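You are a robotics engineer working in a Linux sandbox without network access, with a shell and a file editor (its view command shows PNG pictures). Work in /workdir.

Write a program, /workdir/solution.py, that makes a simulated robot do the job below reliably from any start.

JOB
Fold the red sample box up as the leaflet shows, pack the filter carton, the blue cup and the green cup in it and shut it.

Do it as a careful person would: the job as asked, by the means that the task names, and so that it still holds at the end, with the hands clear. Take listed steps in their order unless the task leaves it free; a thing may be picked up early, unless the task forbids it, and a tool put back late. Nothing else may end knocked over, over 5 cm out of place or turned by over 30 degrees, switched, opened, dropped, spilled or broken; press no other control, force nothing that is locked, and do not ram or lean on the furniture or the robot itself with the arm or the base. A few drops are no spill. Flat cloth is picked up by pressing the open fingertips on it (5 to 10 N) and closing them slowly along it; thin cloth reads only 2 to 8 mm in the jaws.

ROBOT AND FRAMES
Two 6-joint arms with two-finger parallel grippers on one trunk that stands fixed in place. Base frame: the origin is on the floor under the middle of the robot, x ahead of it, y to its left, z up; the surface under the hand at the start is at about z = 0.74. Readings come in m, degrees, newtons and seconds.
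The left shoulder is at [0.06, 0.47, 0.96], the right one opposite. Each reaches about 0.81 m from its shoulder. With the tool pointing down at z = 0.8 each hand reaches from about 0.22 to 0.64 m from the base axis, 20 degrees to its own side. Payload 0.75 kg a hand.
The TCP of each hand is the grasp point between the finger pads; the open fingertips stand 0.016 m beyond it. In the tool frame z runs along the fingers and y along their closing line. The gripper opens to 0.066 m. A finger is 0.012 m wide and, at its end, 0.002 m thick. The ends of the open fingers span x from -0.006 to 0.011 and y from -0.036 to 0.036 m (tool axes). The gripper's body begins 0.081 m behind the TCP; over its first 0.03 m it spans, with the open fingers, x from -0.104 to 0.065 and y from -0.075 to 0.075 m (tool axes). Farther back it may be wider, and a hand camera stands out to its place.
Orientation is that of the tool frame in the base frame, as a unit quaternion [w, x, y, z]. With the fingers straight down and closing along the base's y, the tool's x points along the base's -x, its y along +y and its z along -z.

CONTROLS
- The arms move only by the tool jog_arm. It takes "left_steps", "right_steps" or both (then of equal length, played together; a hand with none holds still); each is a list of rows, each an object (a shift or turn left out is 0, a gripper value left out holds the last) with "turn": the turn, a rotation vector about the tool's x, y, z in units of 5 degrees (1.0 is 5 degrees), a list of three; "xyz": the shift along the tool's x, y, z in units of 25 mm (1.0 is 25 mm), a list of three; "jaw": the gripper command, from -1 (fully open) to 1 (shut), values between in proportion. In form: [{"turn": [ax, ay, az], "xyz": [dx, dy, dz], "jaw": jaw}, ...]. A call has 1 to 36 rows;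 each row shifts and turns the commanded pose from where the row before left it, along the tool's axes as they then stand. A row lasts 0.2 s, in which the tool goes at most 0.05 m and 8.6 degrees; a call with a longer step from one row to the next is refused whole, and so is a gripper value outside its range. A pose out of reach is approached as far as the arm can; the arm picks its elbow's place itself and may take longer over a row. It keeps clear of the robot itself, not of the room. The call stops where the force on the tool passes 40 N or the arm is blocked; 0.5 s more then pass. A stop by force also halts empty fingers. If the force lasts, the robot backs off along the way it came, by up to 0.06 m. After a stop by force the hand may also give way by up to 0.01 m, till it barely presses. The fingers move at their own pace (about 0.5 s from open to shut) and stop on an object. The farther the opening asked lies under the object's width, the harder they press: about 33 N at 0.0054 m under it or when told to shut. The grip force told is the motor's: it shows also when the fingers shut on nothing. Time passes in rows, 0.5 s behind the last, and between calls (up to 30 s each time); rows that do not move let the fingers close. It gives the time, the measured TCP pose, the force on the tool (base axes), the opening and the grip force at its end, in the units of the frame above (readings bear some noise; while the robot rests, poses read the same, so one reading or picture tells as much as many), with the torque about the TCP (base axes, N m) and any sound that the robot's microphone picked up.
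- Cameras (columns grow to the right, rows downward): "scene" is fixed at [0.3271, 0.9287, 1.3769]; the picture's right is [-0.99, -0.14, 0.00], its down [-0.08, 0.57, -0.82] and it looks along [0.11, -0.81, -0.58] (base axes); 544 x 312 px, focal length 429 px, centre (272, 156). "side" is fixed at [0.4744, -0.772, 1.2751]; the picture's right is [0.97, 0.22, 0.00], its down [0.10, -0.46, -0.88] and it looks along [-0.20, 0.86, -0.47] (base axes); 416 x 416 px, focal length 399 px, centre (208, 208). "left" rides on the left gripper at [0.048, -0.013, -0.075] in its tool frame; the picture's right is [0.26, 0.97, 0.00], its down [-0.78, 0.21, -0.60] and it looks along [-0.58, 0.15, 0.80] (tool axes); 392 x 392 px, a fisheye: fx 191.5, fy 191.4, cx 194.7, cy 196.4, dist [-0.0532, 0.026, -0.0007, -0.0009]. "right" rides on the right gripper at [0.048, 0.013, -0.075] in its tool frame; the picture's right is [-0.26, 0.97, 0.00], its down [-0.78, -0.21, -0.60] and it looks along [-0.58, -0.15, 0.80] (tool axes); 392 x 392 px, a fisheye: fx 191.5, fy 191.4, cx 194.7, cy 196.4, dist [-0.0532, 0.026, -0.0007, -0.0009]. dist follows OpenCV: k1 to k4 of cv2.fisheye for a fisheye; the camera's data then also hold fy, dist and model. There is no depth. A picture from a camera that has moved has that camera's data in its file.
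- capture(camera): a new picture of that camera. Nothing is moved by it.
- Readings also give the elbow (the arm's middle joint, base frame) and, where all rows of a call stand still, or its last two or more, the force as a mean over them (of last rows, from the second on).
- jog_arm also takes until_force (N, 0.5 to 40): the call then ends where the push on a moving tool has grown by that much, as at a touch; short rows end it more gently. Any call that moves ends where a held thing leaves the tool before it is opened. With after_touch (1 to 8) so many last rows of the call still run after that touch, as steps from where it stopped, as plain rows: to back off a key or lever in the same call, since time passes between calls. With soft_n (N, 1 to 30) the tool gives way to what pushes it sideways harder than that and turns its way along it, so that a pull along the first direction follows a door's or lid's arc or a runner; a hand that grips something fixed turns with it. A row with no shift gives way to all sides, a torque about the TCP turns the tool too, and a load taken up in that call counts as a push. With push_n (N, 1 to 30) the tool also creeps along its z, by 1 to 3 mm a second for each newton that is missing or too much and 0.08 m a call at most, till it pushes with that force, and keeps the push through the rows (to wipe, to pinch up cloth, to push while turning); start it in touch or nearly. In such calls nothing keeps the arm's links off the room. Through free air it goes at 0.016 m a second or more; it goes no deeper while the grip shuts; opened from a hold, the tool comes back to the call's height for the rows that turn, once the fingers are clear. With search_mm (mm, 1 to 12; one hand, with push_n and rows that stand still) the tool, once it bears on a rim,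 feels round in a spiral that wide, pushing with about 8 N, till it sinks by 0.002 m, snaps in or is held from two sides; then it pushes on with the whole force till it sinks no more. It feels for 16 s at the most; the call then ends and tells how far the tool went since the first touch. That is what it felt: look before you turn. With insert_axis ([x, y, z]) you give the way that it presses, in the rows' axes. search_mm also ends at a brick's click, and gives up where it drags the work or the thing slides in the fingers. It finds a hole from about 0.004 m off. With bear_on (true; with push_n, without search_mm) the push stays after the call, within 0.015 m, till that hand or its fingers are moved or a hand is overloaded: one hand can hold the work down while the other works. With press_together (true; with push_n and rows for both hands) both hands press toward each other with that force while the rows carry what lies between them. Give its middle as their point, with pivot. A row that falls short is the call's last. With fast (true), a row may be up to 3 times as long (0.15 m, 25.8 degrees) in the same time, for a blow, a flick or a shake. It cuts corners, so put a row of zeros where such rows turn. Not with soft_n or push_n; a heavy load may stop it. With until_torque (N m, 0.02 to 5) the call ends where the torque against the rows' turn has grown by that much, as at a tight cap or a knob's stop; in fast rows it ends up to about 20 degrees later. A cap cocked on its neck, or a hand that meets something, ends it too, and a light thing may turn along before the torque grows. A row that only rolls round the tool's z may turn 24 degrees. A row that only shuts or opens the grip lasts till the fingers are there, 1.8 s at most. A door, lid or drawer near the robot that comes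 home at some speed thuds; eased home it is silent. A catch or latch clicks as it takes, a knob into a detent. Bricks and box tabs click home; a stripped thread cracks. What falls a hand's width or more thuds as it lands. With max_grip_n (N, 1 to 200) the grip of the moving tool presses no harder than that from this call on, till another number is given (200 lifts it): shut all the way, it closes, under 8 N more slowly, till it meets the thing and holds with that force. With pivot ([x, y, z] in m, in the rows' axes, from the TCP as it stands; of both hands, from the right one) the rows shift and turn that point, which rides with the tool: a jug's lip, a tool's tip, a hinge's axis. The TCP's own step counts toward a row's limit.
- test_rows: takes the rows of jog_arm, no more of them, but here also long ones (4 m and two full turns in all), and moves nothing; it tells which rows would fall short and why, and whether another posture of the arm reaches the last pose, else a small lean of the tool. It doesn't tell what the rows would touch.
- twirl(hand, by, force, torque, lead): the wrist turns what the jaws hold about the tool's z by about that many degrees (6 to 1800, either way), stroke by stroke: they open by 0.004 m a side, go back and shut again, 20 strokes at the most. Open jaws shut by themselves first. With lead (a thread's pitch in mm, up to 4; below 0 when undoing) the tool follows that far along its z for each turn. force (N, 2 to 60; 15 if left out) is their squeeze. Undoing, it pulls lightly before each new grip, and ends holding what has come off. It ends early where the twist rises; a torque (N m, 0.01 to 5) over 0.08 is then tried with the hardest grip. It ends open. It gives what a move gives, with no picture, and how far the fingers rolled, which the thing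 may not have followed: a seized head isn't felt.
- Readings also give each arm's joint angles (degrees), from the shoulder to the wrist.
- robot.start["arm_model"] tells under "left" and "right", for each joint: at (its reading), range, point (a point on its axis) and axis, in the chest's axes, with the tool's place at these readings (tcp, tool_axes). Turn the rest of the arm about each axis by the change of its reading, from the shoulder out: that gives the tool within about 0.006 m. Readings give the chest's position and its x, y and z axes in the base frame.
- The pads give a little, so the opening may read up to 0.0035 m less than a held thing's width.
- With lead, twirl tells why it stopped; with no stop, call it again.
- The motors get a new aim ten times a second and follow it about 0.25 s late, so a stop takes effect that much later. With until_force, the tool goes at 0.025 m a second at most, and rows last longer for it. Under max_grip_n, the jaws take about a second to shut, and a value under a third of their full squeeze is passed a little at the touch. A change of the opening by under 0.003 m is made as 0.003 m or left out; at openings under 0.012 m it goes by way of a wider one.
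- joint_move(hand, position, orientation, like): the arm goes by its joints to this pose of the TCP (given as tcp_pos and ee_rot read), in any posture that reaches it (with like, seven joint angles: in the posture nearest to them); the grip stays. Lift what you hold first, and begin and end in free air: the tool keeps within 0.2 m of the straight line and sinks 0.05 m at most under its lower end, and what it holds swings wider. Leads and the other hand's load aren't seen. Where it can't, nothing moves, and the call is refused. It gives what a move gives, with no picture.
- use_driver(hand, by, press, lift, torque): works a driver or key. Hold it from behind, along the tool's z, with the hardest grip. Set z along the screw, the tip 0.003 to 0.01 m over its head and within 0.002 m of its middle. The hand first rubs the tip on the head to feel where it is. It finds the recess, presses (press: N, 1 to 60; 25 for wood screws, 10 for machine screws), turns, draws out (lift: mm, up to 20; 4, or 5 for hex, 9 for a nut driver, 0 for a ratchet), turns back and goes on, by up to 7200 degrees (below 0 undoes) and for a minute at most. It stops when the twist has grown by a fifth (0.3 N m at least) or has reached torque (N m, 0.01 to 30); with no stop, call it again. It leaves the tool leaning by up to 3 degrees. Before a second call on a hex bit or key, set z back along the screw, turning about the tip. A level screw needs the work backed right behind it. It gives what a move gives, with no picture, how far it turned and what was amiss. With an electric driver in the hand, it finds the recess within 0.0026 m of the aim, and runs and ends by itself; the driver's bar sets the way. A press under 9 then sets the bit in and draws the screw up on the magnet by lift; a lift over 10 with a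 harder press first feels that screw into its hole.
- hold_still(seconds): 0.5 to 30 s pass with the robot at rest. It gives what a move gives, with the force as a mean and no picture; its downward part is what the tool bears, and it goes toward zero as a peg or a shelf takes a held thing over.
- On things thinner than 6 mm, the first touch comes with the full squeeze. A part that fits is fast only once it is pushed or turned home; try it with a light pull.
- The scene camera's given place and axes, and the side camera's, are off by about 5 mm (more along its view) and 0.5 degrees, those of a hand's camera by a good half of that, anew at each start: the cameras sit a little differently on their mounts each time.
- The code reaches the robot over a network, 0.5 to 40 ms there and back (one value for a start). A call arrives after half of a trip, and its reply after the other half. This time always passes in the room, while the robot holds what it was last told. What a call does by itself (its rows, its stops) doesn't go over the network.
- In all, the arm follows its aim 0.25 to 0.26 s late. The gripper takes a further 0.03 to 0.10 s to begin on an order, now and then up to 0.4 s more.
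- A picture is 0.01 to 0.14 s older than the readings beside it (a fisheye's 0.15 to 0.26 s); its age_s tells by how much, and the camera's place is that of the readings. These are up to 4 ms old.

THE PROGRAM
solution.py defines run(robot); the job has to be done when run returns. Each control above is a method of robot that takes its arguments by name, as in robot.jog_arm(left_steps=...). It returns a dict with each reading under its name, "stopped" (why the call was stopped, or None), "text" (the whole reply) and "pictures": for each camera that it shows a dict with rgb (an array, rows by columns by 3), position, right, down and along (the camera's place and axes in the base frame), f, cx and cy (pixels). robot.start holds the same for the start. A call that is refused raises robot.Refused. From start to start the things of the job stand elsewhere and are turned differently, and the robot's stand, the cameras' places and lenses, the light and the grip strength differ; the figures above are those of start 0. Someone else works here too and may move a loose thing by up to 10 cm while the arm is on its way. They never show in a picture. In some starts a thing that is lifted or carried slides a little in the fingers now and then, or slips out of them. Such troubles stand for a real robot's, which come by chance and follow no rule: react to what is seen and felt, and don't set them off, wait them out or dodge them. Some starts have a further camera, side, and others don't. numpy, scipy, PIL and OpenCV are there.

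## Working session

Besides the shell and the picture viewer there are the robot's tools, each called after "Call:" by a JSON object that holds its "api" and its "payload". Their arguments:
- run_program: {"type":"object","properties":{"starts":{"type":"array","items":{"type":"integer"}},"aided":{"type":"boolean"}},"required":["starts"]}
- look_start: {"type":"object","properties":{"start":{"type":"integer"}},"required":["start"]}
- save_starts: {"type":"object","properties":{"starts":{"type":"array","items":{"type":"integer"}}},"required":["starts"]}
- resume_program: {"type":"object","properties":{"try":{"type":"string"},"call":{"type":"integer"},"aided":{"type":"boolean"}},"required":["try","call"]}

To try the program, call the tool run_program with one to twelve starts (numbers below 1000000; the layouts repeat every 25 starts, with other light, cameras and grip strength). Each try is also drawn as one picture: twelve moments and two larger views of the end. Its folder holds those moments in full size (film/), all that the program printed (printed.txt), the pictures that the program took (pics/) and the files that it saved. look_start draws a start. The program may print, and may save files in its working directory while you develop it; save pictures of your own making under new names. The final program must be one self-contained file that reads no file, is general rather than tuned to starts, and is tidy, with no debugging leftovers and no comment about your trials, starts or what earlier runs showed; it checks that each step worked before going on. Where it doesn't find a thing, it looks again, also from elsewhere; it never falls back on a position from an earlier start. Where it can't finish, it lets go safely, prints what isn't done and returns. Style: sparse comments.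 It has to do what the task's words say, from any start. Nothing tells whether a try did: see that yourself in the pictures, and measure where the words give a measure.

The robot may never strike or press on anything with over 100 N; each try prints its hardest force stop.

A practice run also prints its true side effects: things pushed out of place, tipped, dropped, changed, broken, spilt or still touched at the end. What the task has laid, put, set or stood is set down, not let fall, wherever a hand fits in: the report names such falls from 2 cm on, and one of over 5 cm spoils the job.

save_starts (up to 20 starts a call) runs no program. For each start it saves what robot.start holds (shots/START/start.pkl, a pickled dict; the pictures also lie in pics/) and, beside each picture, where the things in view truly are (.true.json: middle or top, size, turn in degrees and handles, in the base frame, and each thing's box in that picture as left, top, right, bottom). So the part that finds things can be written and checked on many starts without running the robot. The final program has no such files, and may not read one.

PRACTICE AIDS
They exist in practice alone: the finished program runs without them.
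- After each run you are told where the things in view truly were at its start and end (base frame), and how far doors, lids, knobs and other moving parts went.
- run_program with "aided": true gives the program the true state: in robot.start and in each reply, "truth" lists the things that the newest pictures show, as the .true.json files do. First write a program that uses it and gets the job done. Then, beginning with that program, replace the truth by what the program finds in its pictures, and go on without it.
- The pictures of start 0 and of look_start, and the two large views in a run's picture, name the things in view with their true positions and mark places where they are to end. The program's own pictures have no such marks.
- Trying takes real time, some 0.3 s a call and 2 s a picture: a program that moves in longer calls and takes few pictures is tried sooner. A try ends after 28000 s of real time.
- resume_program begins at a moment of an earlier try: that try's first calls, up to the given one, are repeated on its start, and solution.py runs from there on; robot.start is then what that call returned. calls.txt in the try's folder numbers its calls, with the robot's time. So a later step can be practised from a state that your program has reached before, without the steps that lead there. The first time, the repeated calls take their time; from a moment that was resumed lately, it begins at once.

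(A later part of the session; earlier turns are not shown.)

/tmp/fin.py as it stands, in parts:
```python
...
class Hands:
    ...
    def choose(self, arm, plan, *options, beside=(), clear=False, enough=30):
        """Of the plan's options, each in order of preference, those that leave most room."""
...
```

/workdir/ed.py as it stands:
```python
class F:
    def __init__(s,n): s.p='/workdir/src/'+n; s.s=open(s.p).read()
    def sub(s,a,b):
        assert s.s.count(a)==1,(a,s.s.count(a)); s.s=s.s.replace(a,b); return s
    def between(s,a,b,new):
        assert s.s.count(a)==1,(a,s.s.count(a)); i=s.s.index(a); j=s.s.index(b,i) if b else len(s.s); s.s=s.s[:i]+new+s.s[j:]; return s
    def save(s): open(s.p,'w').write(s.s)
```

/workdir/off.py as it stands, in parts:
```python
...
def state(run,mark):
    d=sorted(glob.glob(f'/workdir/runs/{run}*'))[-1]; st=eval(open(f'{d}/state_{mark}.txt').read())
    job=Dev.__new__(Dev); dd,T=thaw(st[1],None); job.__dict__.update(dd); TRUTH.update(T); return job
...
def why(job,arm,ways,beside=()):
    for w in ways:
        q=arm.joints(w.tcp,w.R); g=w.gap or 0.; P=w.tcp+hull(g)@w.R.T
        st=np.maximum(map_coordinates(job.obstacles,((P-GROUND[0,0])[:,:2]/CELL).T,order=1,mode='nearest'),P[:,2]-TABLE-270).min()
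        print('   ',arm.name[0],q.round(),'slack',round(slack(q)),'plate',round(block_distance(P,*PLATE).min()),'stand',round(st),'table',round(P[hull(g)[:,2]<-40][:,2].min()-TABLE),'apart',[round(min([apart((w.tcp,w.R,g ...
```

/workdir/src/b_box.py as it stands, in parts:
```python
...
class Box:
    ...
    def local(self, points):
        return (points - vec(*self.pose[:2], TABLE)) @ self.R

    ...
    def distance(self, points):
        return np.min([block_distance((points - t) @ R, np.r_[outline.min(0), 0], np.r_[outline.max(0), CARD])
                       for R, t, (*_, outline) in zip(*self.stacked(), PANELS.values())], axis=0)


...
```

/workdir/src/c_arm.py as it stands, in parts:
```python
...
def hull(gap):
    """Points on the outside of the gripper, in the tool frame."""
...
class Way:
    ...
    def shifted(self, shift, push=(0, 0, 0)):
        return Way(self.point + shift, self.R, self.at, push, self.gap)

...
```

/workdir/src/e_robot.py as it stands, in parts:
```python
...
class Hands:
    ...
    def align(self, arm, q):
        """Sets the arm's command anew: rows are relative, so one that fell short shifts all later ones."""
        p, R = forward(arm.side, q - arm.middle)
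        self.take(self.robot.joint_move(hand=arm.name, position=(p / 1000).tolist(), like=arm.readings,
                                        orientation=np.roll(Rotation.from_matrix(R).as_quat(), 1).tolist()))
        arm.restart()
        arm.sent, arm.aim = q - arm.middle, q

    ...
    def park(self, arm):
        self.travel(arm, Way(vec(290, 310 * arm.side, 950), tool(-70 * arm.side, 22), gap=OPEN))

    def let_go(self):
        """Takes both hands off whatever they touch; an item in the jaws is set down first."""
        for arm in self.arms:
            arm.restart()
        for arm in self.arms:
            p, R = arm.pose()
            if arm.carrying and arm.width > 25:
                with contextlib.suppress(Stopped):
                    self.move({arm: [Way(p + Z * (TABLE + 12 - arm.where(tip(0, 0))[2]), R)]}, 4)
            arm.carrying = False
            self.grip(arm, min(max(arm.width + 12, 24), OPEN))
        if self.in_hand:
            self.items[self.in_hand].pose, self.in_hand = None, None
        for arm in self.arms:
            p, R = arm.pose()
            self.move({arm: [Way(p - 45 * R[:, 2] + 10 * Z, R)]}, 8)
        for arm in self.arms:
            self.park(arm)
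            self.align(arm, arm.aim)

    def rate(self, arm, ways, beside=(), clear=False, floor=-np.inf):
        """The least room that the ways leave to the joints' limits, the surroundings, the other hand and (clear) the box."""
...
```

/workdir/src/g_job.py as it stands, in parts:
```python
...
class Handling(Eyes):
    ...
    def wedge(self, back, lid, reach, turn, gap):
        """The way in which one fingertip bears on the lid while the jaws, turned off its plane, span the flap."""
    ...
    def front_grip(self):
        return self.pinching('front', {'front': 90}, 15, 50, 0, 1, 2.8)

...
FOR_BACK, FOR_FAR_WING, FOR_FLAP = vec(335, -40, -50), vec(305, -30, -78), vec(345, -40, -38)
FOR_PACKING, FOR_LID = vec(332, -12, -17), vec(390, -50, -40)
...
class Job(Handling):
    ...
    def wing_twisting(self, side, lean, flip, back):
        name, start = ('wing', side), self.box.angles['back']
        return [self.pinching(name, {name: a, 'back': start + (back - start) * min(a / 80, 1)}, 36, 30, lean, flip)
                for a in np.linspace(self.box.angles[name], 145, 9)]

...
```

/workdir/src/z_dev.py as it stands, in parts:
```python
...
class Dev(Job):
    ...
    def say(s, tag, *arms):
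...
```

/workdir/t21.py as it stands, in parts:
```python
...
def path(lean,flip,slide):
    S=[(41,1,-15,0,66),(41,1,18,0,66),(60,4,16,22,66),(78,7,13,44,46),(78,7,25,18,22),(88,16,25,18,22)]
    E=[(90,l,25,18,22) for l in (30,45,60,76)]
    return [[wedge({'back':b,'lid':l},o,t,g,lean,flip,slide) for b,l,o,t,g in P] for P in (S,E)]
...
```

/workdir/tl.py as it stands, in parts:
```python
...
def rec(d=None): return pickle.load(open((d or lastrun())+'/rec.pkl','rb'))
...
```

```bash
cd /workdir; cat show.py | head -40; cat off.py; grep -n "" runs/081_start33/calls.txt | sed -n '686,722p' | cut -c1-200; ls runs/081_start33/pics | tail -n +1 | awk -F_ '$1>=690 && $1<=725' | tr '\n' ' '
```

```text
import argparse,glob
from tl import *
for f in sorted(glob.glob('/workdir/src/[abc]_*.py')): exec(open(f).read())
def cam(r): c=Camera.__new__(Camera); c.__dict__.update(r['camera']); return c
if __name__=='__main__':
    ap=argparse.ArgumentParser(); ap.add_argument('cams'); ap.add_argument('-c',type=int,default=4); ap.add_argument('-s',type=int,default=392); ap.add_argument('-p',type=float,nargs=4,default=[0,0,40,170]); ap.add_argument('-r'); ap.add_argument('-k',default=':'); ap.add_argument('-t'); ap.add_argument('-m',action='store_true')
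    a=ap.parse_args(); d=sorted(glob.glob(f'/workdir/runs/{a.r}*'))[-1] if a.r else None
    R=[r for r in rec(d) if r['cam'] in a.cams.split(',') and (not a.t or any(t in str(r['tag']) for t in a.t.split(',')))]
    idx=list(range(len(R))); idx=eval(f'idx[{a.k}]') if ':' in a.k else eval(f'[{a.k}]'); ims=[]
    for i in idx:
        r=R[i]; c=cam(r); box=Box(*(r['belief'][0] if r['pose'] is None else r['pose'])); box.angles.update(r['angles'] or r['belief'][1]); f=a.s/392; o=np.zeros(2); h=a.s
        if c.dist is None:
            P=box.world(*a.p[:3]); w=c.f[0]*a.p[3]/np.linalg.norm(P-c.p); f=a.s/(2*w); h=int(a.s*.8); o=vec(a.s/2,h*.55)-f*c.project(P)
        im=cv2.warpAffine(c.rgb,np.array([[f,0,o[0]],[0,f,o[1]]]),(a.s,h),flags=cv2.INTER_CUBIC); im=(255*(im/255.)**0.7).astype(np.uint8)
        if a.m:
            for k,(Rk,t) in box.frames().items():
                if k: 
                    for u in c.project(along(np.c_[PANELS[k][3],np.full(len(PANELS[k][3]),1.5)],4,True)[0]@Rk.T+t)*f+o: cv2.circle(im,(int(u[0]+.5),int(u[1]+.5)),0,(0,255,255),-1)
        ims.append(im)
    sheet(ims,a.c,'/workdir/v/a.png',size=(a.s,max(i.shape[0] for i in ims)),labels=[f"{i} {R[i]['tag']}" for i in idx])
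"""offline: load a marked state without a robot"""
import glob,sys,os
os.chdir('/tmp')
for f in sorted(glob.glob('/workdir/src/[a-z]_*.py')): exec(compile(open(f).read(),f,'exec'))
def state(run,mark):
    d=sorted(glob.glob(f'/workdir/runs/{run}*'))[-1]; st=eval(open(f'{d}/state_{mark}.txt').read())
    job=Dev.__new__(Dev); dd,T=thaw(st[1],None); job.__dict__.update(dd); TRUTH.update(T); return job
np.set_printoptions(precision=1,suppress=True,linewidth=200)
def why(job,arm,ways,beside=()):
    for w in ways:
        q=arm.joints(w.tcp,w.R); g=w.gap or 0.; P=w.tcp+hull(g)@w.R.T
        st=np.maximum(map_coordinates(job.obstacles,((P-GROUND[0,0])[:,:2]/CELL).T,order=1,mode='nearest'),P[:,2]-TABLE-270).min()
        print('   ',arm.name[0],q.round(),'slack',round(slack(q)),'plate',round(block_distance(P,*PLATE).min()),'stand',round(st),'table',round(P[hull(g)[:,2]<-40][:,2].min()-TABLE),'apart',[round(min([apart((w.tcp,w.R,g),(b.tcp,b.R,b.gap or 0.)) for b in beside],default=99))])
686:686 1071.8 s capture
687:687 1075.9 s jog_arm
688:688 1076.9 s jog_arm
689:689 1077.8 s jog_arm
690:690 1078.7 s jog_arm
691:691 1079.6 s jog_arm
692:692 1080.9 s jog_arm
693:693 1082.0 s jog_arm
694:694 1083.2 s jog_arm
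695:695 1085.1 s jog_arm
696:696 1086.6 s jog_arm
697:697 1091.2 s jog_arm
698:698 1091.9 s joint_move
699:699 1092.6 s joint_move
700:700 1100.4 s jog_arm
701:701 1102.1 s jog_arm
702:702 1102.9 s joint_move
703:703 1103.6 s joint_move
704:704 1104.6 s hold_still
705:705 1104.6 s capture
706:706 1104.7 s capture
707:707 1104.7 s capture
708:708 1104.7 s capture
709:709 1124.2 s jog_arm
710:710 1124.2 s capture
711:711 1128.5 s jog_arm
712:712 1128.5 s capture
713:713 1131.8 s jog_arm
714:714 1135.5 s jog_arm
715:715 1136.2 s joint_move
716:716 1136.2 s capture
717:717 1140.4 s jog_arm
718:718 1141.2 s joint_move
719:719 1141.2 s capture
720:720 1144.3 s jog_arm
721:721 1145.0 s joint_move
722:722 1146.1 s hold_still
698_scene.json 698_scene.png 699_side.json 699_side.png 700_left.json 700_left.png 701_right.json 701_right.png 708_scene.json 708_scene.png 709_side.json 709_side.png 710_left.json 710_left.png 711_right.json 711_right.png 715_scene.json 715_scene.png 716_side.json 716_side.png 717_left.json 717_left.png 718_right.json 718_right.png 
```

```bash
cd /workdir; python3 - <<'E'
from tl import *
R=rec('/workdir/runs/081_start33')
for i,r in enumerate(R):
    if 1055<r['time']<1106: print(i,r['cam'],r['tag'],round(r['time']),np.round(r['q'],0).tolist() if r['cam']=='right' else '')
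E
python3 - <<'E'
import sys; sys.path.insert(0,'/workdir')
from off import *
for run in ('081_start33','079_start7','081_start43','081_start31','081_start36','081_start38','081_start44'):
    j=state(run,13); j.box.pose=FOR_FAR_WING.copy()
    opt=j.choose(j.right,lambda *o:j.wing_twisting(1,*o),(60,70),(1,-1),(55,70,88),beside=[j.front_grip()])
    w=j.wing_twisting(1,*opt); w0=w[0]; w0.gap=30.
    print(run,opt); why(j,j.right,[w0.shifted(-40*w0.R[:,2]),w0,w[-1]],[j.front_grip()])
    P=w0.tcp+hull(30.)@w0.R.T; P=P[hull(30.)[:,2]<-10]; print('   box',j.box.distance(P).min().round(1), j.box.local(P[j.box.distance(P).argmin()]))
E
```

```text
248 scene slide 1060 
249 side slide 1060 
250 left slide 1060 
251 right slide 1060 [[-56.0, 45.0, 77.0, -2.0, 59.0, 109.0], [23.0, -22.0, 136.0, 23.0, 52.0, -62.0]]
252 scene clamp 1072 
253 side clamp 1072 
254 left clamp 1072 
255 right clamp 1072 [[-56.0, 45.0, 77.0, -3.0, 59.0, 110.0], [13.0, 51.0, 66.0, 51.0, 92.0, 156.0]]
256 scene inspect 1105 
257 side inspect 1105 
258 left inspect 1105 
259 right inspect 1105 [[-22.0, -22.0, 136.0, -23.0, 52.0, 57.0], [24.0, -22.0, 136.0, 23.0, 52.0, -61.0]]
081_start33 [70, -1, 55]
    r [ 13.  50.  67.  51.  92. 156.] slack 12 plate 253 stand 277 table 91 apart [174]
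    r [ 16.  50.  72.  53.  87. 154.] slack 14 plate 228 stand 258 table 68 apart [141]
    r [ 38.  14. 113.  28.  30.  44.] slack 16 plate 147 stand 282 table 164 apart [84]
   box 19.5 [189.4 118.5 119.8]
079_start7 [70, 1, 55]
    r [ 14.  52.  63.  47.  93. -20.] slack 12 plate 288 stand 291 table 89 apart [174]
    r [ 17.  52.  68.  49.  88. -22.] slack 12 plate 268 stand 265 table 66 apart [141]
    r [  41.   14.  113.   22.   30. -132.] slack 16 plate 126 stand 251 table 164 apart [78]
   box 18.9 [188.9 121.5 118.7]
081_start43 [70, 1, 55]
    r [ 15.  52.  62.  47.  92. -16.] slack 12 plate 288 stand 234 table 96 apart [170]
    r [ 19.  52.  67.  48.  86. -18.] slack 12 plate 267 stand 233 table 73 apart [138]
    r [  41.   14.  113.   22.   28. -129.] slack 14 plate 126 stand 404 table 164 apart [78]
   box 18.9 [185.  121.5 122.8]
081_start31 [70, 1, 55]
    r [ 15.  51.  63.  49.  91. -16.] slack 13 plate 288 stand 247 table 98 apart [169]
    r [ 18.  51.  68.  51.  85. -18.] slack 13 plate 267 stand 228 table 74 apart [137]
    r [  40.   13.  114.   26.   28. -130.] slack 14 plate 126 stand 325 table 164 apart [78]
   box 18.9 [184.3 121.5 123.5]
081_start36 [70, -1, 55]
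    r [ 14.  49.  66.  51.  89. 156.] slack 12 plate 254 stand 351 table 98 apart [170]
    r [ 17.  50.  71.  52.  83. 155.] slack 13 plate 229 stand 331 table 74 apart [138]
    r [ 39.  14. 113.  27.  27.  43.] slack 13 plate 147 stand 343 table 164 apart [84]
   box 19.5 [186.2 118.5 123. ]
081_start38 [70, 1, 55]
    r [ 14.  50.  63.  50.  91. -16.] slack 14 plate 287 stand 359 table 105 apart [166]
    r [ 18.  50.  68.  52.  85. -18.] slack 14 plate 267 stand 341 table 80 apart [134]
    r [  39.   13.  115.   28.   28. -132.] slack 14 plate 126 stand 422 table 164 apart [78]
   box 18.9 [204.  121.5 100.1]
081_start44 [70, 1, 55]
    r [ 15.  51.  64.  45.  91. -19.] slack 13 plate 288 stand 248 table 93 apart [172]
    r [ 19.  52.  68.  47.  86. -21.] slack 12 plate 268 stand 222 table 70 apart [140]
    r [  42.   14.  114.   21.   28. -131.] slack 14 plate 126 stand 207 table 164 apart [78]
   box 18.9 [186.7 121.5 121. ]
```

```bash
cd /workdir; python3 - <<'E'
from ed import F
F('e_robot.py').sub('''        if self.in_hand:
            self.items[self.in_hand].pose, self.in_hand = None, None
''','''        self.say('opened', *self.arms)
        if self.in_hand:
            self.items[self.in_hand].pose, self.in_hand = None, None
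''').sub('''10 * Z, R)]}, 8)
''','''10 * Z, R)]}, 8)
            self.say('backed', arm)
''').sub('''            self.park(arm)
            self.align(arm, arm.aim)
''','''            self.park(arm)
            self.say('parked', arm)
            self.align(arm, arm.aim)
''').save()
E
cat x8.py mk.py; X="ATTEMPTS=1" ./go 13 081_start33:13
```

```text
class Test(Dev):
    def test(s, stage):
        if stage is None: s.survey()
        s.work(int(stage or 0), LAST)
"""mk.py test.py [run:mark ...]"""
import sys,glob,re,py_compile
src=''.join(open(f).read() for f in sorted(glob.glob('/workdir/src/[a-z]_*.py'))); S={}
for a in sys.argv[2:]:
    run,mark=a.split(':'); d=sorted(glob.glob(f'/workdir/runs/{run}')+glob.glob(f'/workdir/runs/{run}_*'))[0]; st=eval(open(f'{d}/state_{mark}.txt').read())
    t=[l for l in open(d+'/calls.txt') if re.match(rf'\s*{st[0]}\b',l)]; print(d.split('/')[-1],st[0],t[0][:60].strip() if t else None)
    S[float(re.search(r'(\d+\.\d+) ?s',t[0])[1])]=(st,mark)
open('/workdir/solution.py','w').write(src+f'STATE={S or None!r}; STAGE=None\n'+open(sys.argv[1]).read()); py_compile.compile('/workdir/solution.py',doraise=True)
081_start33 669 669 1045.3 s capture
```

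Call:
{"api": "resume_program", "payload": {"try": "081_start33", "call": 669, "aided": true}}

```text
start 33: the program ran to its end; ended at 1104 s after 32 calls; force stops 0; side effects: sample box front is still touched; sample box inner is still touched; picture: runs/082_start33/film.png
truly, at the start (base frame, m): red sample box middle [0.328, -0.089, 0.741], turned -95.0 degrees; filter carton middle [0.333, 0.151, 0.755], turned -65.0 degrees; red sample box inside top [0.329, -0.089, 0.743], turned -95.0 degrees; blue cup middle [0.324, -0.28, 0.756], turned 107.0 degrees; green cup middle [0.378, -0.363, 0.754], turned -174.0 degrees; red sample box left side middle [0.337, 0.027, 0.741], turned to 0.0 degrees (shut 90.0, open 0.0); red sample box left back ear middle [0.425, 0.02, 0.741], turned to 0.0 degrees (shut 90.0, open 0.0); red sample box left front ear middle [0.247, 0.034, 0.741], turned to -0.0 degrees (shut 90.0, open 0.0); red sample box back wall middle [0.416, -0.096, 0.741], turned to -0.0 degrees (shut 90.0, open 0.0); red sample box front wall middle [0.239, -0.082, 0.741], turned to -0.0 degrees (shut 90.0, open 0.0); red sample box left lid wing middle [0.511, 0.002, 0.741], turned to 0.0 degrees (shut 90.0, open 0.0); red sample box wall top middle [0.211, -0.079, 0.741], turned to -0.0 degrees (shut 90.0, open 0.0); red sample box lid middle [0.5, -0.102, 0.741], turned to -0.0 degrees (shut 90.0, open 0.0); red sample box inner wall middle [0.184, -0.077, 0.741], turned to -0.0 degrees (shut 90.0, open 0.0); red sample box right side middle [0.319, -0.204, 0.741], turned to 0.0 degrees (shut 90.0, open 0.0); red sample box right back ear middle [0.407, -0.211, 0.741], turned to 0.0 degrees (shut 90.0, open 0.0)
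truly, at the end (base frame, m): red sample box middle [0.302, -0.027, 0.743], turned -168.0 degrees; filter carton middle [0.335, 0.301, 0.755], turned 0.0 degrees; red sample box inside top [0.302, -0.029, 0.744], turned -168.0 degrees; blue cup middle [0.406, -0.509, 0.756], turned 77.0 degrees; green cup middle [0.322, -0.489, 0.754], turned 168.0 degrees; red sample box left front ear middle [0.35, 0.045, 0.769], turned to 89.6 degrees (shut 90.0, open 0.0); red sample box inner wall middle [0.29, 0.029, 0.768], turned to 91.2 degrees (shut 90.0, open 0.0); red sample box front wall middle [0.288, 0.036, 0.768], turned to 89.5 degrees (shut 90.0, open 0.0); red sample box wall top middle [0.289, 0.032, 0.792], turned to 89.4 degrees (shut 90.0, open 0.0); red sample box left side middle [0.392, -0.008, 0.768], turned to 89.2 degrees (shut 90.0, open 0.0); red sample box left lid wing middle [0.417, -0.144, 0.827], turned to 84.6 degrees (shut 90.0, open 0.0); red sample box left back ear middle [0.378, -0.075, 0.768], turned to 85.5 degrees (shut 90.0, open 0.0); red sample box lid flap middle [0.345, -0.232, 0.861], turned to -1.4 degrees (shut 90.0, open 0.0); red sample box lid middle [0.333, -0.172, 0.811], turned to 0.4 degrees (shut 90.0, open 0.0); red sample box right side middle [0.212, -0.047, 0.767], turned to 89.2 degrees (shut 90.0, open 0.0); red sample box back wall middle [0.32, -0.108, 0.758], turned to 39.5 degrees (shut 90.0, open 0.0)
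truly, parts that move: red sample box left side turns from 90 (shut) to 0 (open) degrees: 0 at the start, 0 to 141.6 on the way, 89.2 at the end; red sample box left back ear turns from 90 (shut) to 0 (open) degrees: 0 at the start, -14.7 to 144.2 on the way, 85.5 at the end; red sample box left front ear turns from 90 (shut) to 0 (open) degrees: -0 at the start, -14.8 to 146.2 on the way, 89.6 at the end; red sample box back wall turns from 90 (shut) to 0 (open) degrees: -0 at the start, -0.2 to 82.6 on the way, 39.5 at the end; red sample box front wall turns from 90 (shut) to 0 (open) degrees: -0 at the start, -0.1 to 91.1 on the way, 89.5 at the end; red sample box left lid wing turns from 90 (shut) to 0 (open) degrees: 0 at the start, 0 to 142 on the way, 84.6 at the end; red sample box wall top turns from 90 (shut) to 0 (open) degrees: -0 at the start, -0.1 to 97.6 on the way, 89.4 at the end; red sample box lid turns from 90 (shut) to 0 (open) degrees: -0 at the start, -0.3 to 10 on the way, 0.4 at the end
```

```bash
cd /workdir; ./R | head -20; echo; ./S 081_start34 5 | head -24; ./S 081_start37 5 | head -8
```

```text
== 082_start33
STEP 13 fold the wings
[1056] look slide d=1 err [2.8,0.1,-0.6]
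choice right [70,-1,55] 25.4
[1068] look clamp d=2 err [1.1,-1.1,-0.5] back=35(39) wL=4(0)
[1078] clamped r err [0.7,1.5,2] F [0,4,-0] w 1.6 back=36 wL=3 box [1,2,0]
[1085] over r err [1.6,1.1,2] F [-5,13,-4] w 1.6 beL=87 flap=-5 lid=2 back=53 wL=142
[1104] look fold_wing d=1 err [3.3,-1,-0.1] back=40(40) wL=84(85)
[1104] done beL=86 flap=-1 lid=0 back=40 wL=85 box [0,3,0] tilt 1 0.7
END 701 1103.8 real 37

STEP 5 fold the right side
choice right [0,-1] 29
[300] look prise d=1 err [-0.3,-0,0.2]
[308] pressed r err [0.1,-0.9,0.3] F [1,-0,30] w 55.8 
[314] spanned r err [0.3,-1,0.4] F [-4,-4,26] w 50.8  box [0,-3,-0]
[315] prising r err [0.3,-1,0.4] F [-7,-7,25] w 50.8 sR=1 box [0,-3,-0]
[316] prising r err [0.4,-0.8,0.5] F [-8,-7,25] w 50.8 sR=2 box [0,-3,-0]
[316] prising r err [0.4,-0.9,0.2] F [-7,-6,23] w 50.7 sR=4 box [0,-3,-0]
[317] prising r err [0.6,-1,0.3] F [-8,-7,25] w 50.6 sR=7 box [0,-3,-0]
[318] prising r err [0.3,-0.8,0.3] F [-7,-7,24] w 50.4 sR=12 box [0,-3,-0]
[318] prising r err [0.4,-0.7,-0] F [-5,-4,20] w 50.2 sR=17 box [0,-3,-0]
STOP stopped in row 2 (right hand): the force on the tool passed its limit at 40 N (the readings are from after the stop); the commanded pose is now the me
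TROUBLE stopped in row 2 (right hand): the force on the tool passed its limit at 40 N (the readings are from after the stop); the commanded pose is now the measured one
[335] look inspect d=1 err [-0.3,-0.1,0.2] sR=6(6)
[365] look inspect d=1 err [0.4,-0.6,0.1] sR=6(6)
choice right [0,-1] 29
[386] look prise d=0 err [0.4,-0.3,0.3]
[393] pressed r err [-0,-0.3,0.4] F [-5,-3,31] w 55.8 sR=6
[399] spanned r err [0.8,-0.5,0.3] F [-5,-5,32] w 50.8  box [2,-3,-1]
[400] prising r err [0.6,-0.4,0.4] F [-8,-6,27] w 50.7 sR=7 box [2,-3,-1]
[401] prising r err [1,-0.4,0.5] F [-7,-6,26] w 50.7 sR=8 box [2,-3,-1]
[401] prising r err [0.9,-0.5,0.4] F [-8,-6,28] w 50.6 sR=10 box [2,-3,-1]
[402] prising r err [0.6,-0.6,0.2] F [-9,-7,27] w 50.5 sR=14 box [2,-3,-0]
[403] prising r err [0.9,-0.4,0.1] F [-7,-6,25] w 50.3 sR=18 box [2,-3,-0]
STEP 5 fold the right side
choice right [0,-1] 29
[318] look prise d=1 err [-0.3,-0.5,0.7] feL=0(-8) beL=0(-8)
[325] pressed r err [-0.5,-0.2,-0] F [-1,-2,28] w 55.8 
[331] spanned r err [-0,-0.6,-0.1] F [-4,-5,28] w 51.6  box [1,-2,-1]
[332] prising r err [-0.1,-0.6,-0] F [-9,-6,22] w 51.3 sR=1 box [1,-2,-1]
[333] prising r err [-0.1,-0.6,0.2] F [-8,-6,22] w 51.3 sR=2 box [1,-2,-1]
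[334] prising r err [-0.1,-0.7,-0.1] F [-9,-6,26] w 51.3 sR=4 box [1,-2,-1]
```

```bash
cd /workdir; ./S 081_start34 10 | sed -n '18,70p' | sed -E 's/ box .*//' | cut -c1-150; ./S 081_start34 21; ./S 081_start33 8 | head -8
```

```text
[815] roll l err [1.2,2.3,1] F [4,-3,9] w 50.3 r err [2.8,-0.2,-0] F [0,-3,23] w 0.0 feL=93 feR=93 sL=85 front=87 top=67 inner=26
[816] roll l err [0.1,2.5,-1.2] F [-11,7,6] w 50.1 r err [2.8,-0.2,-0] F [1,-4,25] w 0.0 sR=88 feL=90 feR=90 sL=88 front=86 top=85 inner=24
[817] roll l err [-0.9,-0.3,-0.2] F [-12,8,7] w 47.4 r err [2.8,-0.2,0] F [-2,-9,26] w 0.0 sR=90 sL=90 front=88 top=98 inner=31
[818] roll l err [-0,-1.8,-0.7] F [-14,9,5] w 44.7 r err [2.8,-0.2,0] F [-2,-9,28] w 0.0 inner=47
[819] roll l err [-0.6,-1.1,-3] F [23,-12,-3] w 38.0 r err [2.7,-0.1,0] F [-4,-10,30] w 0.0 front=89 inner=59
[820] roll l err [1.6,-0.8,0.2] F [23,-10,-2] w 34.0 r err [2.5,0,0.1] F [-2,-10,27] w 0.0 inner=62
[820] roll l err [4.1,-1,2.2] F [25,-12,-2] w 29.1 r err [1.9,0.3,0] F [-2,-8,26] w 0.0 
STOP stopped in row 1 (right hand): the force on the tool passed its limit at 40 N (the readings are from after the stop); the commanded pose is now t
TROUBLE stopped in row 1 (right hand): the force on the tool passed its limit at 40 N (the readings are from after the stop); the commanded pose is no
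[844] look inspect d=13 err [0.4,1.4,-0.2] front=52(52) top=37(55) inner=52(34)
[879] look inspect d=1 err [0.1,0.5,-0.1] front=54(52) top=24(55) inner=64(34)
choice right [(25,-40,3.0),-50,15,-90] 3.7
[909] look press d=1 err [-0.1,-0.1,-0.1] top=24(55) inner=64(34)
[923] roll l err [-0.5,-0.5,0.3] F [2,-1,4] w 62.0 r err [0.2,1.3,0] F [-1,-7,22] w 0.0 sR=85 feL=87 feR=87 sL=84 wR=1 front=52 top=55 inner=34
[925] roll l err [-1,0.6,-2.3] F [-12,8,4] w 56.0 r err [0.2,1.5,-0.1] F [-1,-7,23] w 0.0 front=61 top=60 inner=36
[927] roll l err [-2.6,-0.9,-3.3] F [-13,8,4] w 50.2 r err [0.2,1.5,-0.1] F [-2,-12,24] w 0.0 front=72 top=64 inner=38
[928] roll l err [-1.5,-0.9,-3.3] F [-12,6,4] w 50.1 r err [0.2,1.5,-0.1] F [-3,-7,22] w 0.0 sR=87 feL=89 feR=88 sL=87 front=75 top=66 inner=45
[929] roll l err [-1,-0.9,-3.4] F [-13,7,6] w 50.0 r err [0.2,1.6,-0] F [-1,-7,21] w 0.0 sR=90 feR=89 sL=90 front=77 top=69 inner=50
[930] roll l err [-0.5,-2.4,0.1] F [-13,7,8] w 47.4 r err [0.3,1.6,-0.1] F [-3,-6,24] w 0.0 feR=90 front=81 top=59 inner=70
[931] roll l err [-2.7,-2.4,-3.9] F [-17,9,2] w 41.4 r err [0.2,1.7,0] F [-3,-7,25] w 0.0 front=87 top=73 inner=75
[932] roll l err [-4.1,-2.3,-5.5] F [27,-11,-5] w 38.6 r err [0.2,2,0] F [-2,-3,25] w 0.0 front=88 top=87 inner=69
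[933] roll l err [-2.5,-2.3,-4.5] F [26,-12,-4] w 32.8 r err [0.2,2,0] F [-2,-3,24] w 0.0 top=91 inner=70
[934] roll l err [-0.6,-2.1,-2.5] F [29,-13,-6] w 28.9 r err [0.1,2.3,0.1] F [-4,-9,23] w 0.0 inner=71
[935] pinched l err [-4.9,-1.5,-1.3] F [6,-2,-0] w 8.3 r err [1.1,2.4,-0.1] F [-3,-9,22] w 0.0 sR=88 sL=88 beL=85 front=90 top=71 inner=109
[936] rock l err [0.3,-1.5,-0.2] F [24,-13,-4] w 9.4 r err [1,2.7,0] F [-3,-9,22] w 0.0 
HEARD click,click
[938] rock l err [-1,-1.3,0] F [-23,11,4] w 8.3 r err [0.6,3.2,0.1] F [-4,-7,22] w 0.0 feL=90 top=80 inner=101
[939] rock l err [-0.3,-1.2,-1.2] F [24,-12,-6] w 9.3 r err [0.5,3.3,0.1] F [-3,-7,22] w 0.0 
[940] rock l err [-2,-0.9,-0.6] F [-25,12,4] w 8.4 r err [-0.1,3.8,0.2] F [-3,-6,20] w 0.0 
choice right [(-59.5,-70,54),(-57.17376604160964),14,90] 20.7
[959] pressed l err [-0.6,-0.4,-0.6] F [0,-0,3] w 8.3 r err [-0.6,-2.2,-1.1] F [-1,-3,30] w 0.0 
[960] eased l err [-0.7,-0.5,-0.7] F [-2,2,3] w 14.3 r err [-0.3,-1.9,-1.9] F [0,-1,28] w 0.0 sR=89 sL=89 top=88 inner=91
[979] look fold_front d=5 err [-0.5,2.3,-0.6] front=88(89)
[979] done top=89 inner=90
MARK 11 561
STEP 21 shut the lid
[1341] look clamp d=1 err [0.7,1.2,0.6]
[1349] clamped l err [0.8,0.2,0] F [0,0,-0] w 8.4 inner=92
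[1355] look slide d=2 err [0.1,2.6,0.8]
[1361] look carry_lid d=1 err [-0.8,1,0.4] back=32(33) flap=68(69)
[1376] wedged r err [1.6,2.6,7.1] F [6,13,2] w 22.2 beL=89 back=79 lid=8 flap=125 box [-0,-2,-0]
STOP stopped in row 5 (left hand): the force on the tool passed its limit at 40 N (the readings are from after the stop); the commanded pose is now the mea
TROUBLE stopped in row 5 (left hand): the force on the tool passed its limit at 40 N (the readings are from after the stop); the commanded pose is now the measured one
STOP stopped in row 2 (right hand): the held thing left the tool; the commanded pose is now the measured one
[1399] look inspect d=25 err [0.4,1.2,0] back=42(43) lid=1(0) flap=74(75)
[1440] look inspect d=2 err [-0.4,-0.1,0.2] back=41(43) lid=3(0) flap=73(75)
[1475] look clamp d=2 err [-1.1,1.6,0.2]
[1484] clamped l err [-1.1,0.7,-0.7] F [-1,-0,-0] w 8.4 beL=86 back=43 lid=0 flap=75
[1489] look slide d=2 err [-0.4,2.7,0.2]
[1494] look carry_lid d=2 err [-0.9,1.3,-0.1] back=39(43) flap=73(75)
[1508] wedged r err [3.6,3.2,4.6] F [6,14,2] w 20.6 beL=89 inner=93 lid=6 flap=133 box [-1,-2,0] tilt 1 0.7
[1519] alone r err [-0.3,3.4,4.5] F [1,10,0] w 20.8 beR=90 beL=90 back=90 top=87 lid=12 flap=135 box [-2,-2,-1]
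[1527] down r err [0.4,-0.5,-0.8] F [1,2,-6] w 21.2 wR=87 lid=77 wL=87 flap=137 box [-3,-7,-1]
choice left [-70,40,-90,50] 27.0
[1532] look shut d=6 err [-1.4,1.1,0.6] lid=78(76) flap=130(137) beL=84(90)
[1539] let go l err [0.2,2.1,-1.8] F [3,-0,5] w 0.0 lid=79 flap=98 box [3,-3,3]
[1564] home l err [1.4,-0.6,0.6] F [-5,1,3] w 0.0 back=90 lid=92 flap=88 box [3,-3,3]
[1571] look shut d=8 err [0.1,0.6,-0.1] back=85(87) lid=93(90)
[1571] done back=87 lid=90
MARK 22 905
END 905 1571.3 real 1120
STEP 8 fold the back ears
choice right [90,1] 30
choice left [(-110,10,3.0),-100,15,90] -8.3
[591] look press d=1 err [0.3,-0,-0.7]
SHORT 407 ['fold_ear','press','move'] [('left',"row 4: the arm would meet the robot's body; short by 0.004 m and 0.0 degrees)")] 4
TROUBLE a hand does not reach
[611] look inspect d=13 err [0.3,-0.4,-0.1] sR=82(83) beR=1(-0)
[645] look inspect d=0 err [0.7,-0.5,-0.1] sR=83(83) beR=0(-0)
```

```bash
cd /workdir; for s in 38 31; do echo == $s; ./S 081_start$s 10 " (roll|pinched|rock|eased|pressed|done) |HEARD" | sed -E 's/ r err \[[^]]*\] F \[[^]]*\] w 0.0//; s/ box .*//'; done; ./S 081_start31 4 | cut -c1-110 | head -42
```

```text
== 38
[661] roll l err [-1.2,0.6,-0.4] F [1,-1,6] w 50.1 feL=87 front=48 top=1 inner=1 feR=87
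[664] roll l err [1.7,-0.3,0.4] F [6,-5,-6] w 49.9 front=71 top=2 inner=2
[667] roll l err [-0.4,2,-2.6] F [-15,7,1] w 49.7 feL=91 front=91 sR=83 top=9 inner=7 feR=91
[668] roll l err [0.5,2.6,-2.7] F [-14,8,4] w 49.7 sL=83 feL=105 front=92 top=20 inner=13 feR=104
[669] roll l err [1.1,2.3,-0.8] F [-10,5,7] w 50.1 top=36
[671] roll l err [1.3,2.3,-1] F [-10,6,8] w 50.2 feL=99 front=91 top=58 feR=99
[672] roll l err [2.5,2.4,0.5] F [3,-1,8] w 50.4 feL=96 front=90 top=55 inner=36 feR=97
[673] roll l err [1.5,2.3,1.5] F [-10,7,9] w 50.3 top=47 inner=57 feR=96
[674] roll l err [1,-0.1,1.6] F [-11,7,9] w 47.5 feL=93 top=40 inner=84 feR=93
[675] roll l err [3.2,-1.2,5.8] F [-11,8,9] w 44.9 sL=84 feL=91 front=89 sR=84 inner=93 feR=91
[676] roll l err [2.7,-0.9,5.3] F [16,-7,2] w 37.3 sL=85 feL=89 front=88 sR=85 top=41 inner=100 feR=89
[680] roll l err [2.7,-1.8,6.5] F [-13,9,1] w 30.6 sL=86 sR=86 top=44 inner=105
[681] roll l err [1.9,-2.8,6] F [11,-4,-1] w 28.7 top=46 inner=106
[682] pinched l err [-0.9,-3.1,5.1] F [20,-11,0] w 8.1 sL=88 feL=90 front=91 sR=88 top=58 inner=122
[684] rock l err [2.3,-3.4,5.9] F [20,-12,-3] w 9.1 back=-0 top=58 inner=121
[685] rock l err [2.5,-3.9,8] F [-18,9,2] w 8.1 back=0 top=60 inner=120
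[686] rock l err [1.8,-4.7,5.8] F [21,-13,-7] w 9.2 back=-0
[687] rock l err [3.2,-4.4,8.3] F [-18,9,2] w 8.1 back=1
[698] pressed l err [3.3,-3.8,7.1] F [-8,4,0] w 8.1 back=-0 top=61 inner=119
[699] eased l err [4,-3.1,6] F [10,-6,1] w 14.2 front=89 sR=88 top=70 inner=104
[702] rock l err [2.3,-3.1,5.4] F [20,-12,-8] w 8.2 sL=88 top=72 inner=108
[703] rock l err [2.2,-2.9,6.3] F [-17,9,-0] w 8.2 front=90 top=74 inner=106
[704] rock l err [1.1,-2.8,5.2] F [17,-10,-6] w 8.2 back=-1
[705] rock l err [2.1,-2.8,6.3] F [-19,9,0] w 8.2 back=-0 top=76 inner=104
[705] pressed l err [2.1,-2.8,6.3] F [-19,9,0] w 8.2 
HEARD click,click
[707] eased l err [3.9,-1.9,8.7] F [-13,7,3] w 14.2 top=81 inner=98
[726] done front=90
== 31
[917] roll l err [0.6,-0.6,0.6] F [3,-1,4] w 49.6 feL=87 front=48 top=1 inner=1 feR=87
[920] roll l err [1.9,-0.6,0.5] F [0,-0,-6] w 49.6 front=71 top=2 inner=2
[923] roll l err [1.1,1.5,-2.1] F [-16,8,1] w 49.3 sL=81 feL=92 front=91 top=9 inner=7 feR=93
[924] roll l err [0.9,1.4,-1.6] F [-16,8,3] w 49.3 feL=104 front=92 top=18 inner=13 sR=83 feR=109
[926] roll l err [2.1,1.5,0.4] F [-13,6,6] w 49.8 top=33
[927] roll l err [3.1,1.4,1] F [-10,6,7] w 49.8 sL=81 feL=102 top=54 feR=106
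[928] roll l err [4.9,1.8,1.9] F [5,-3,10] w 50.2 sL=86 feL=100 front=90 top=72 inner=14 sR=86 feR=100
[929] roll l err [4.3,1.9,2.4] F [-12,8,8] w 50.0 sL=88 feL=98 front=89 top=81 inner=15 sR=88 feR=97
[930] roll l err [0.9,-0.3,-1.7] F [-14,9,5] w 47.0 feL=92 front=90 top=77 inner=47 feR=93
[931] roll l err [2.3,-2.2,1.2] F [-16,9,6] w 44.1 feL=91 front=89 top=81 inner=55 feR=91
[932] roll l err [0.9,-1.5,-3] F [22,-11,-0] w 38.0 feL=90 front=88 inner=67 feR=90
[933] roll l err [2,-1.7,-1.3] F [25,-12,-4] w 33.2 inner=72
[934] roll l err [2.5,-1.3,-0.5] F [24,-11,-4] w 28.6 inner=76
[935] pinched l err [-2.2,-1.6,-0.3] F [18,-8,0] w 8.2 front=90 top=71 inner=110
[937] rock l err [3.3,-1.4,0.9] F [22,-13,-1] w 9.2 top=69 inner=111
[938] rock l err [0.4,-2.2,1.5] F [-23,12,4] w 8.4 top=71 inner=109
[939] rock l err [1.5,-2,0.2] F [23,-13,-0] w 9.2 top=69 inner=111
[941] rock l err [-0.3,-2.3,0.9] F [-23,13,5] w 8.2 top=70 inner=110
[950] pressed l err [1.2,-2.3,0.8] F [-11,6,3] w 8.2 
HEARD click,click
[951] eased l err [1.3,-2.2,0.6] F [-9,5,3] w 14.3 sL=89 top=85 inner=94 sR=89
[970] done front=89 top=87 inner=92
STEP 4 fold the left side
choice right [0,1] 17.5
[199] look prise d=1 err [0.3,-0.5,-0.5]
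[207] pressed r err [-1.2,0.6,0.1] F [-5,-8,22] w 56.3 
[213] spanned r err [-0.7,-0,0.2] F [4,6,24] w 51.4  box [1,2,0]
[214] prising r err [-0.6,-0.2,0.2] F [8,15,11] w 51.4 sL=1 box [1,2,0]
[214] prising r err [-0.6,-0.2,0.2] F [7,15,12] w 51.2 sL=2 box [1,2,0]
[215] prising r err [-0.7,-0.2,0.2] F [8,15,11] w 51.2 sL=4 box [1,2,0]
[216] prising r err [-0.6,-0.5,-0.1] F [7,13,11] w 51.0 sL=8 box [1,2,0]
[217] prising r err [-1,-2.7,-1] F [5,6,10] w 36.5 sL=0 box [1,2,0]
[223] look prise d=6 err [0.2,0.9,-0.4] sL=-0(0)
[223] prised 
choice right [0,1] 19.5
[228] look prise d=0 err [0.6,1,-0.4]
[235] pressed r err [-0.9,-0.4,0.1] F [-3,-7,23] w 55.6 
[240] spanned r err [-0.7,-0.1,0.2] F [-6,-11,24] w 51.4  box [-1,2,0]
[241] prising r err [-0.5,-0.2,0.2] F [8,14,12] w 51.4 sL=1 box [-1,2,0]
[242] prising r err [-0.8,-0.2,0.3] F [9,15,11] w 51.2 sL=2 box [-1,2,0]
[243] prising r err [-0.7,-0.2,0.3] F [8,13,11] w 51.2 sL=4 box [-1,2,0]
[243] prising r err [-0.9,-0.3,0.2] F [8,14,10] w 51.0 sL=8 box [-1,2,0]
[245] prising r err [-0.7,-5.2,-1.6] F [4,4,13] w 28.8 sL=0 box [-1,4,0]
[251] look prise d=3 err [0.8,1.1,0.2] sL=-0(0)
[251] prised 
choice right [0,1] 20.5
[256] look prise d=0 err [1,1.2,0.1]
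[264] pressed r err [-0.8,-1.4,0.4] F [-4,-6,26] w 55.2 
[270] spanned r err [-0.9,-0.9,0.3] F [3,5,25] w 52.1 
[270] prising r err [-0.9,-1,0.4] F [6,9,14] w 52.1 sL=1
[271] prising r err [-1.1,-1.1,0.2] F [7,14,14] w 52.1 sL=2
[272] prising r err [-1,-1.1,0.3] F [6,12,13] w 51.9 sL=4
[273] prising r err [-1,-1.1,-0] F [7,12,13] w 51.9 sL=7
[274] prising r err [-1.4,-0.6,-0.4] F [9,14,10] w 47.0 sL=10
[275] prising r err [0.2,-7.4,-3.1] F [4,5,12] w 24.4 sL=0 box [-1,2,-0]
[281] look prise d=10 err [0.6,0.1,0.2] sL=-0(0)
[281] prised 
TROUBLE the side slipped off the fingertip
[297] look inspect d=1 err [0.1,0.3,0.1] sL=-0(0)
[327] look inspect d=1 err [-0.4,-0.5,0.1] sL=-1(0)
choice right [0,1] 21.8
[348] look prise d=1 err [0.2,0.2,0.2]
[356] pressed r err [-0.4,-0.9,0.4] F [-4,-5,24] w 55.4 
[362] spanned r err [-0,-1,0.4] F [-3,-4,24] w 51.9 
```

```bash
cd /workdir; for d in runs/079_start* runs/081_start*; do echo -n "$(basename $d): "; awk '/^STEP [45] /{f=1; printf " |"} /^STEP 6 /{f=0} f&&/ prising /{if(match($0,/s[LR]=[0-9]+/)){v=substr($0,RSTART+3,RLENGTH-3); if(v+0>m)m=v+0}} f&&/ prised|TROUBLE stopped/{printf " %d%s", m, (/TROUBLE/?"!":""); m=0} END{print ""}' $d/log.txt; done; grep -h " wedged " runs/079_start*/log.txt runs/081_start*/log.txt | sed -E 's/ aim \[[^]]*\]//g; s/\.0([],])/\1/g; s/, /,/g' | cut -c1-100; grep -n "" runs/081_start34/calls.txt | awk '$2>1370 && $2<1386' | cut -c1-200; python3 - <<'E'
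import sys; sys.path.insert(0,'/workdir')
from off import *
j=state('081_start34',21); j.box.pose=FOR_LID.copy()
why(j,j.right,[j.wedge(78,7,93,18,22),j.wedge(88,16,93,18,22)],[j.front_grip()])
g=j.front_grip(); g.gap=24.
why(j,j.right,[j.wedge(88,16,93,18,22)],[g.shifted(-d*g.R[:,2]) for d in (0,20,40,55)])
E
```

```text
079_start0:  | 12 41 | 40
079_start1:  | 13 12 40 | 41
079_start15:  | 17 41 | 17 0! 47
079_start4:  | 7 15 42 | 16 43
079_start5:  | 11 24 45 | 41
079_start7:  | 8 12 41 | 41
081_start31:  | 8 8 10 8 24 46 | 40
081_start33:  | 12 24 50 | 41
081_start34:  | 40 | 17! 47
081_start36:  | 40 | 40
081_start37:  | 12 40 | 41!
081_start38:  | 40 | 41
081_start43:  | 39 | 40
081_start44:  | 12 40 | 41
[1205] wedged r err [3.5,1.6,8] F [5,12,3] w 20.5 beL=89 back=78 lid=8 flap=126
[1309] wedged r err [3.2,-4,-1.2] F [5,13,2] w 21.8 beL=88 back=78 lid=8 flap=139
[1311] wedged r err [4.8,-1.1,7.2] F [2,3,1] w 21.3 beL=88 back=76 lid=8 flap=127
[1315] wedged r err [2.2,1.3,8.8] F [4,7,1] w 20.8 beL=89 back=77 lid=8 flap=124 box [1,2,0]
[1214] wedged r err [2.8,2,6.5] F [5,9,2] w 22.1 beL=88 back=78 lid=9 flap=126
[1522] wedged r err [2.5,2.5,9] F [6,12,2] w 20.9 beL=88 back=76 lid=9 beR=88 flap=124 box [-2,3,-1]
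[1394] wedged r err [4.2,2.6,7.2] F [7,14,4] w 20.6 beL=88 lid=8 flap=127 box [-2,1,1]
[1376] wedged r err [1.6,2.6,7.1] F [6,13,2] w 22.2 beL=89 back=79 lid=8 flap=125 box [-0,-2,-0]
[1508] wedged r err [3.6,3.2,4.6] F [6,14,2] w 20.6 beL=89 inner=93 lid=6 flap=133 box [-1,-2,0] til
[1205] wedged r err [4.4,0.9,3.7] F [3,6,-0] w 22.7 back=76 lid=7 beL=88 flap=131 box [-1,2,0]
[1220] wedged r err [5.6,1.6,7.3] F [4,9,2] w 21.0 beL=88 back=78 lid=8 flap=126
[1128] wedged r err [4,1.1,7.1] F [5,8,1] w 21.8 beL=88 back=35 lid=9 flap=127
[1162] wedged r err [3.4,-0.2,6.6] F [5,13,1] w 20.6 beL=89 back=79 lid=8 flap=129
[1222] wedged r err [4.3,2.1,6.4] F [4,10,2] w 20.7 beL=88 back=76 beR=88 lid=8 flap=130
815:815 1370.5 s jog_arm
816:816 1375.8 s jog_arm
817:817 1377.9 s jog_arm
818:818 1379.9 s jog_arm
819:819 1381.8 s jog_arm
820:820 1383.0 s jog_arm
821:821 1383.9 s jog_arm
822:822 1385.0 s jog_arm
    r [ 34.  29.  84.  26.  62. -28.] slack 35 plate 223 stand 229 table 181 apart [52]
    r [47. 24. 89.  2. 52. -8.] slack 38 plate 178 stand 268 table 191 apart [25]
    r [47. 24. 89.  2. 52. -8.] slack 38 plate 178 stand 268 table 191 apart [-2]
```

```bash
cd /workdir; grep -h -A2 -E "^STEP [6-9] " runs/081_start*/log.txt runs/079_start*/log.txt | grep -c . ; for s in 6 7 8 9; do echo S$s; for d in runs/081_start* runs/079_start*; do ./S $(basename $d) $s "^choice" | sed -E 's/choice (l|r)[a-z]* /\1/' | head -2 | tr '\n' ' '; echo; done | sort | uniq | head -14; done 2>&1 | cut -c1-100
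```

```text
223
S6
l[105,-1] 14.1 r[(0,-20,3.0),-25,25,90] 4.7 
l[105,-1] 15.5 r[(0,-20,3.0),-100,35,-90] 5.7 
l[105,-1] 15.9 r[(0,-20,3.0),-100,25,-90] 8.5 
l[105,-1] 18.4 r[(0,-20,3.0),-100,25,-90] 12.0 
l[105,-1] 18.5 r[(0,-20,3.0),-100,25,-90] 9.7 
l[105,-1] 18.6 r[(0,-20,3.0),-100,25,-90] 12.1 
l[105,-1] 19.1 r[(0,-20,3.0),-100,25,-90] 12.1 
l[105,-1] 20.1 r[(0,-20,3.0),-100,25,-90] 12.1 
l[105,-1] 20.5 r[(0,-20,3.0),-100,25,-90] 13.2 
l[105,-1] 20.9 r[(0,-20,3.0),-100,25,-90] 12.1 
l[105,-1] 22.0 r[(0,-20,3.0),-100,25,-90] 12.1 
l[105,-1] 23.8 r[(0,-20,3.0),-50,15,-90] 12.4 
l[105,-1] 8.7 r[(0,-20,3.0),-100,25,-90] 11.7 
S7
l[105,1] 10.1 r[(110,-10,3.0),-50,15,0] 28 
l[105,1] 3.4 r[(110,-10,3.0),-50,15,0] 28 
l[105,1] 5.3 r[(110,-10,3.0),-50,15,0] 28 
l[105,1] 5.5 r[(110,-10,3.0),-50,15,0] 28 
l[105,1] 5.6 r[(110,-10,3.0),-50,15,0] 28 
l[105,1] 5.7 r[(110,-10,3.0),-50,15,0] 28 
l[105,1] 6.0 r[(110,-10,3.0),-50,15,0] 28 
l[105,1] 6.9 r[(110,-10,3.0),-50,15,0] 28 
l[105,1] 7.8 r[(110,-10,3.0),-50,15,0] 28 
l[105,1] 9.2 r[(110,-10,3.0),-50,15,0] 28 
l[90,1] 4.7 r[(110,-50,3.0),-75,15,0] 17.1 
l[90,1] 6.2 r[(110,-50,3.0),-75,15,0] 16.3 
l[90,1] 8.1 r[(110,-50,3.0),-75,15,0] 15.2 
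l[90,1] 9.7 r[(110,-50,3.0),-75,15,0] 12.9 
S8
r[90,1] 30 l[(-10,0,3.0),-50,35,-90] -0.4 
r[90,1] 30 l[(-10,0,3.0),-50,35,-90] -1.6 
r[90,1] 30 l[(-110,10,3.0),-100,15,90] -8.3 
r[90,1] 30 l[(0,20,3.0),-25,25,-90] -3.4 
r[90,1] 30 l[(0,20,3.0),-25,25,-90] -5.7 
r[90,1] 30 l[(0,20,3.0),-50,35,-90] -4.4 
r[90,1] 30 l[(0,20,3.0),-75,35,-90] -0.1 
r[90,1] 30 l[(0,20,3.0),-75,35,-90] -1.8 
r[90,1] 30 l[(0,20,3.0),-75,35,-90] -3.0 
r[90,1] 30 l[(0,20,3.0),-75,35,-90] -4.6 
r[90,1] 30 l[(0,20,3.0),-75,35,-90] -4.8 
r[90,1] 30 l[(0,20,3.0),-75,35,-90] 2.9 
r[90,1] 30 l[(0,20,3.0),-75,35,90] -2.7 
S9
r[90,-1] 10.0 l[(110,50,3.0),-75,35,0] 8.6 
r[90,-1] 11.3 l[(110,50,3.0),-75,35,0] 9.0 
r[90,-1] 4.0 l[(110,50,3.0),-75,35,0] 1.3 
r[90,-1] 4.2 l[(110,50,3.0),-75,35,-90] 5.3 
r[90,-1] 4.5 l[(110,50,3.0),-75,35,0] 9.8 
r[90,-1] 4.9 l[(110,50,3.0),-75,35,0] 9.9 
r[90,-1] 6.2 l[(110,50,3.0),-75,35,0] 9.4 
r[90,-1] 8.0 l[(110,50,3.0),-75,35,-90] 6.5 
r[90,-1] 8.2 l[(110,50,3.0),-75,35,-90] 8.7 
r[90,-1] 8.4 l[(110,50,3.0),-75,35,0] 8.2 
r[90,-1] 9.1 l[(110,50,3.0),-75,35,-90] 9.8 
r[90,-1] 9.5 l[(110,50,3.0),-75,35,0] 10.3 
r[90,-1] 9.7 l[(110,50,3.0),-75,35,0] 8.7 
r[90,-1] 9.9 l[(110,50,3.0),-75,35,0] 9.8 
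```

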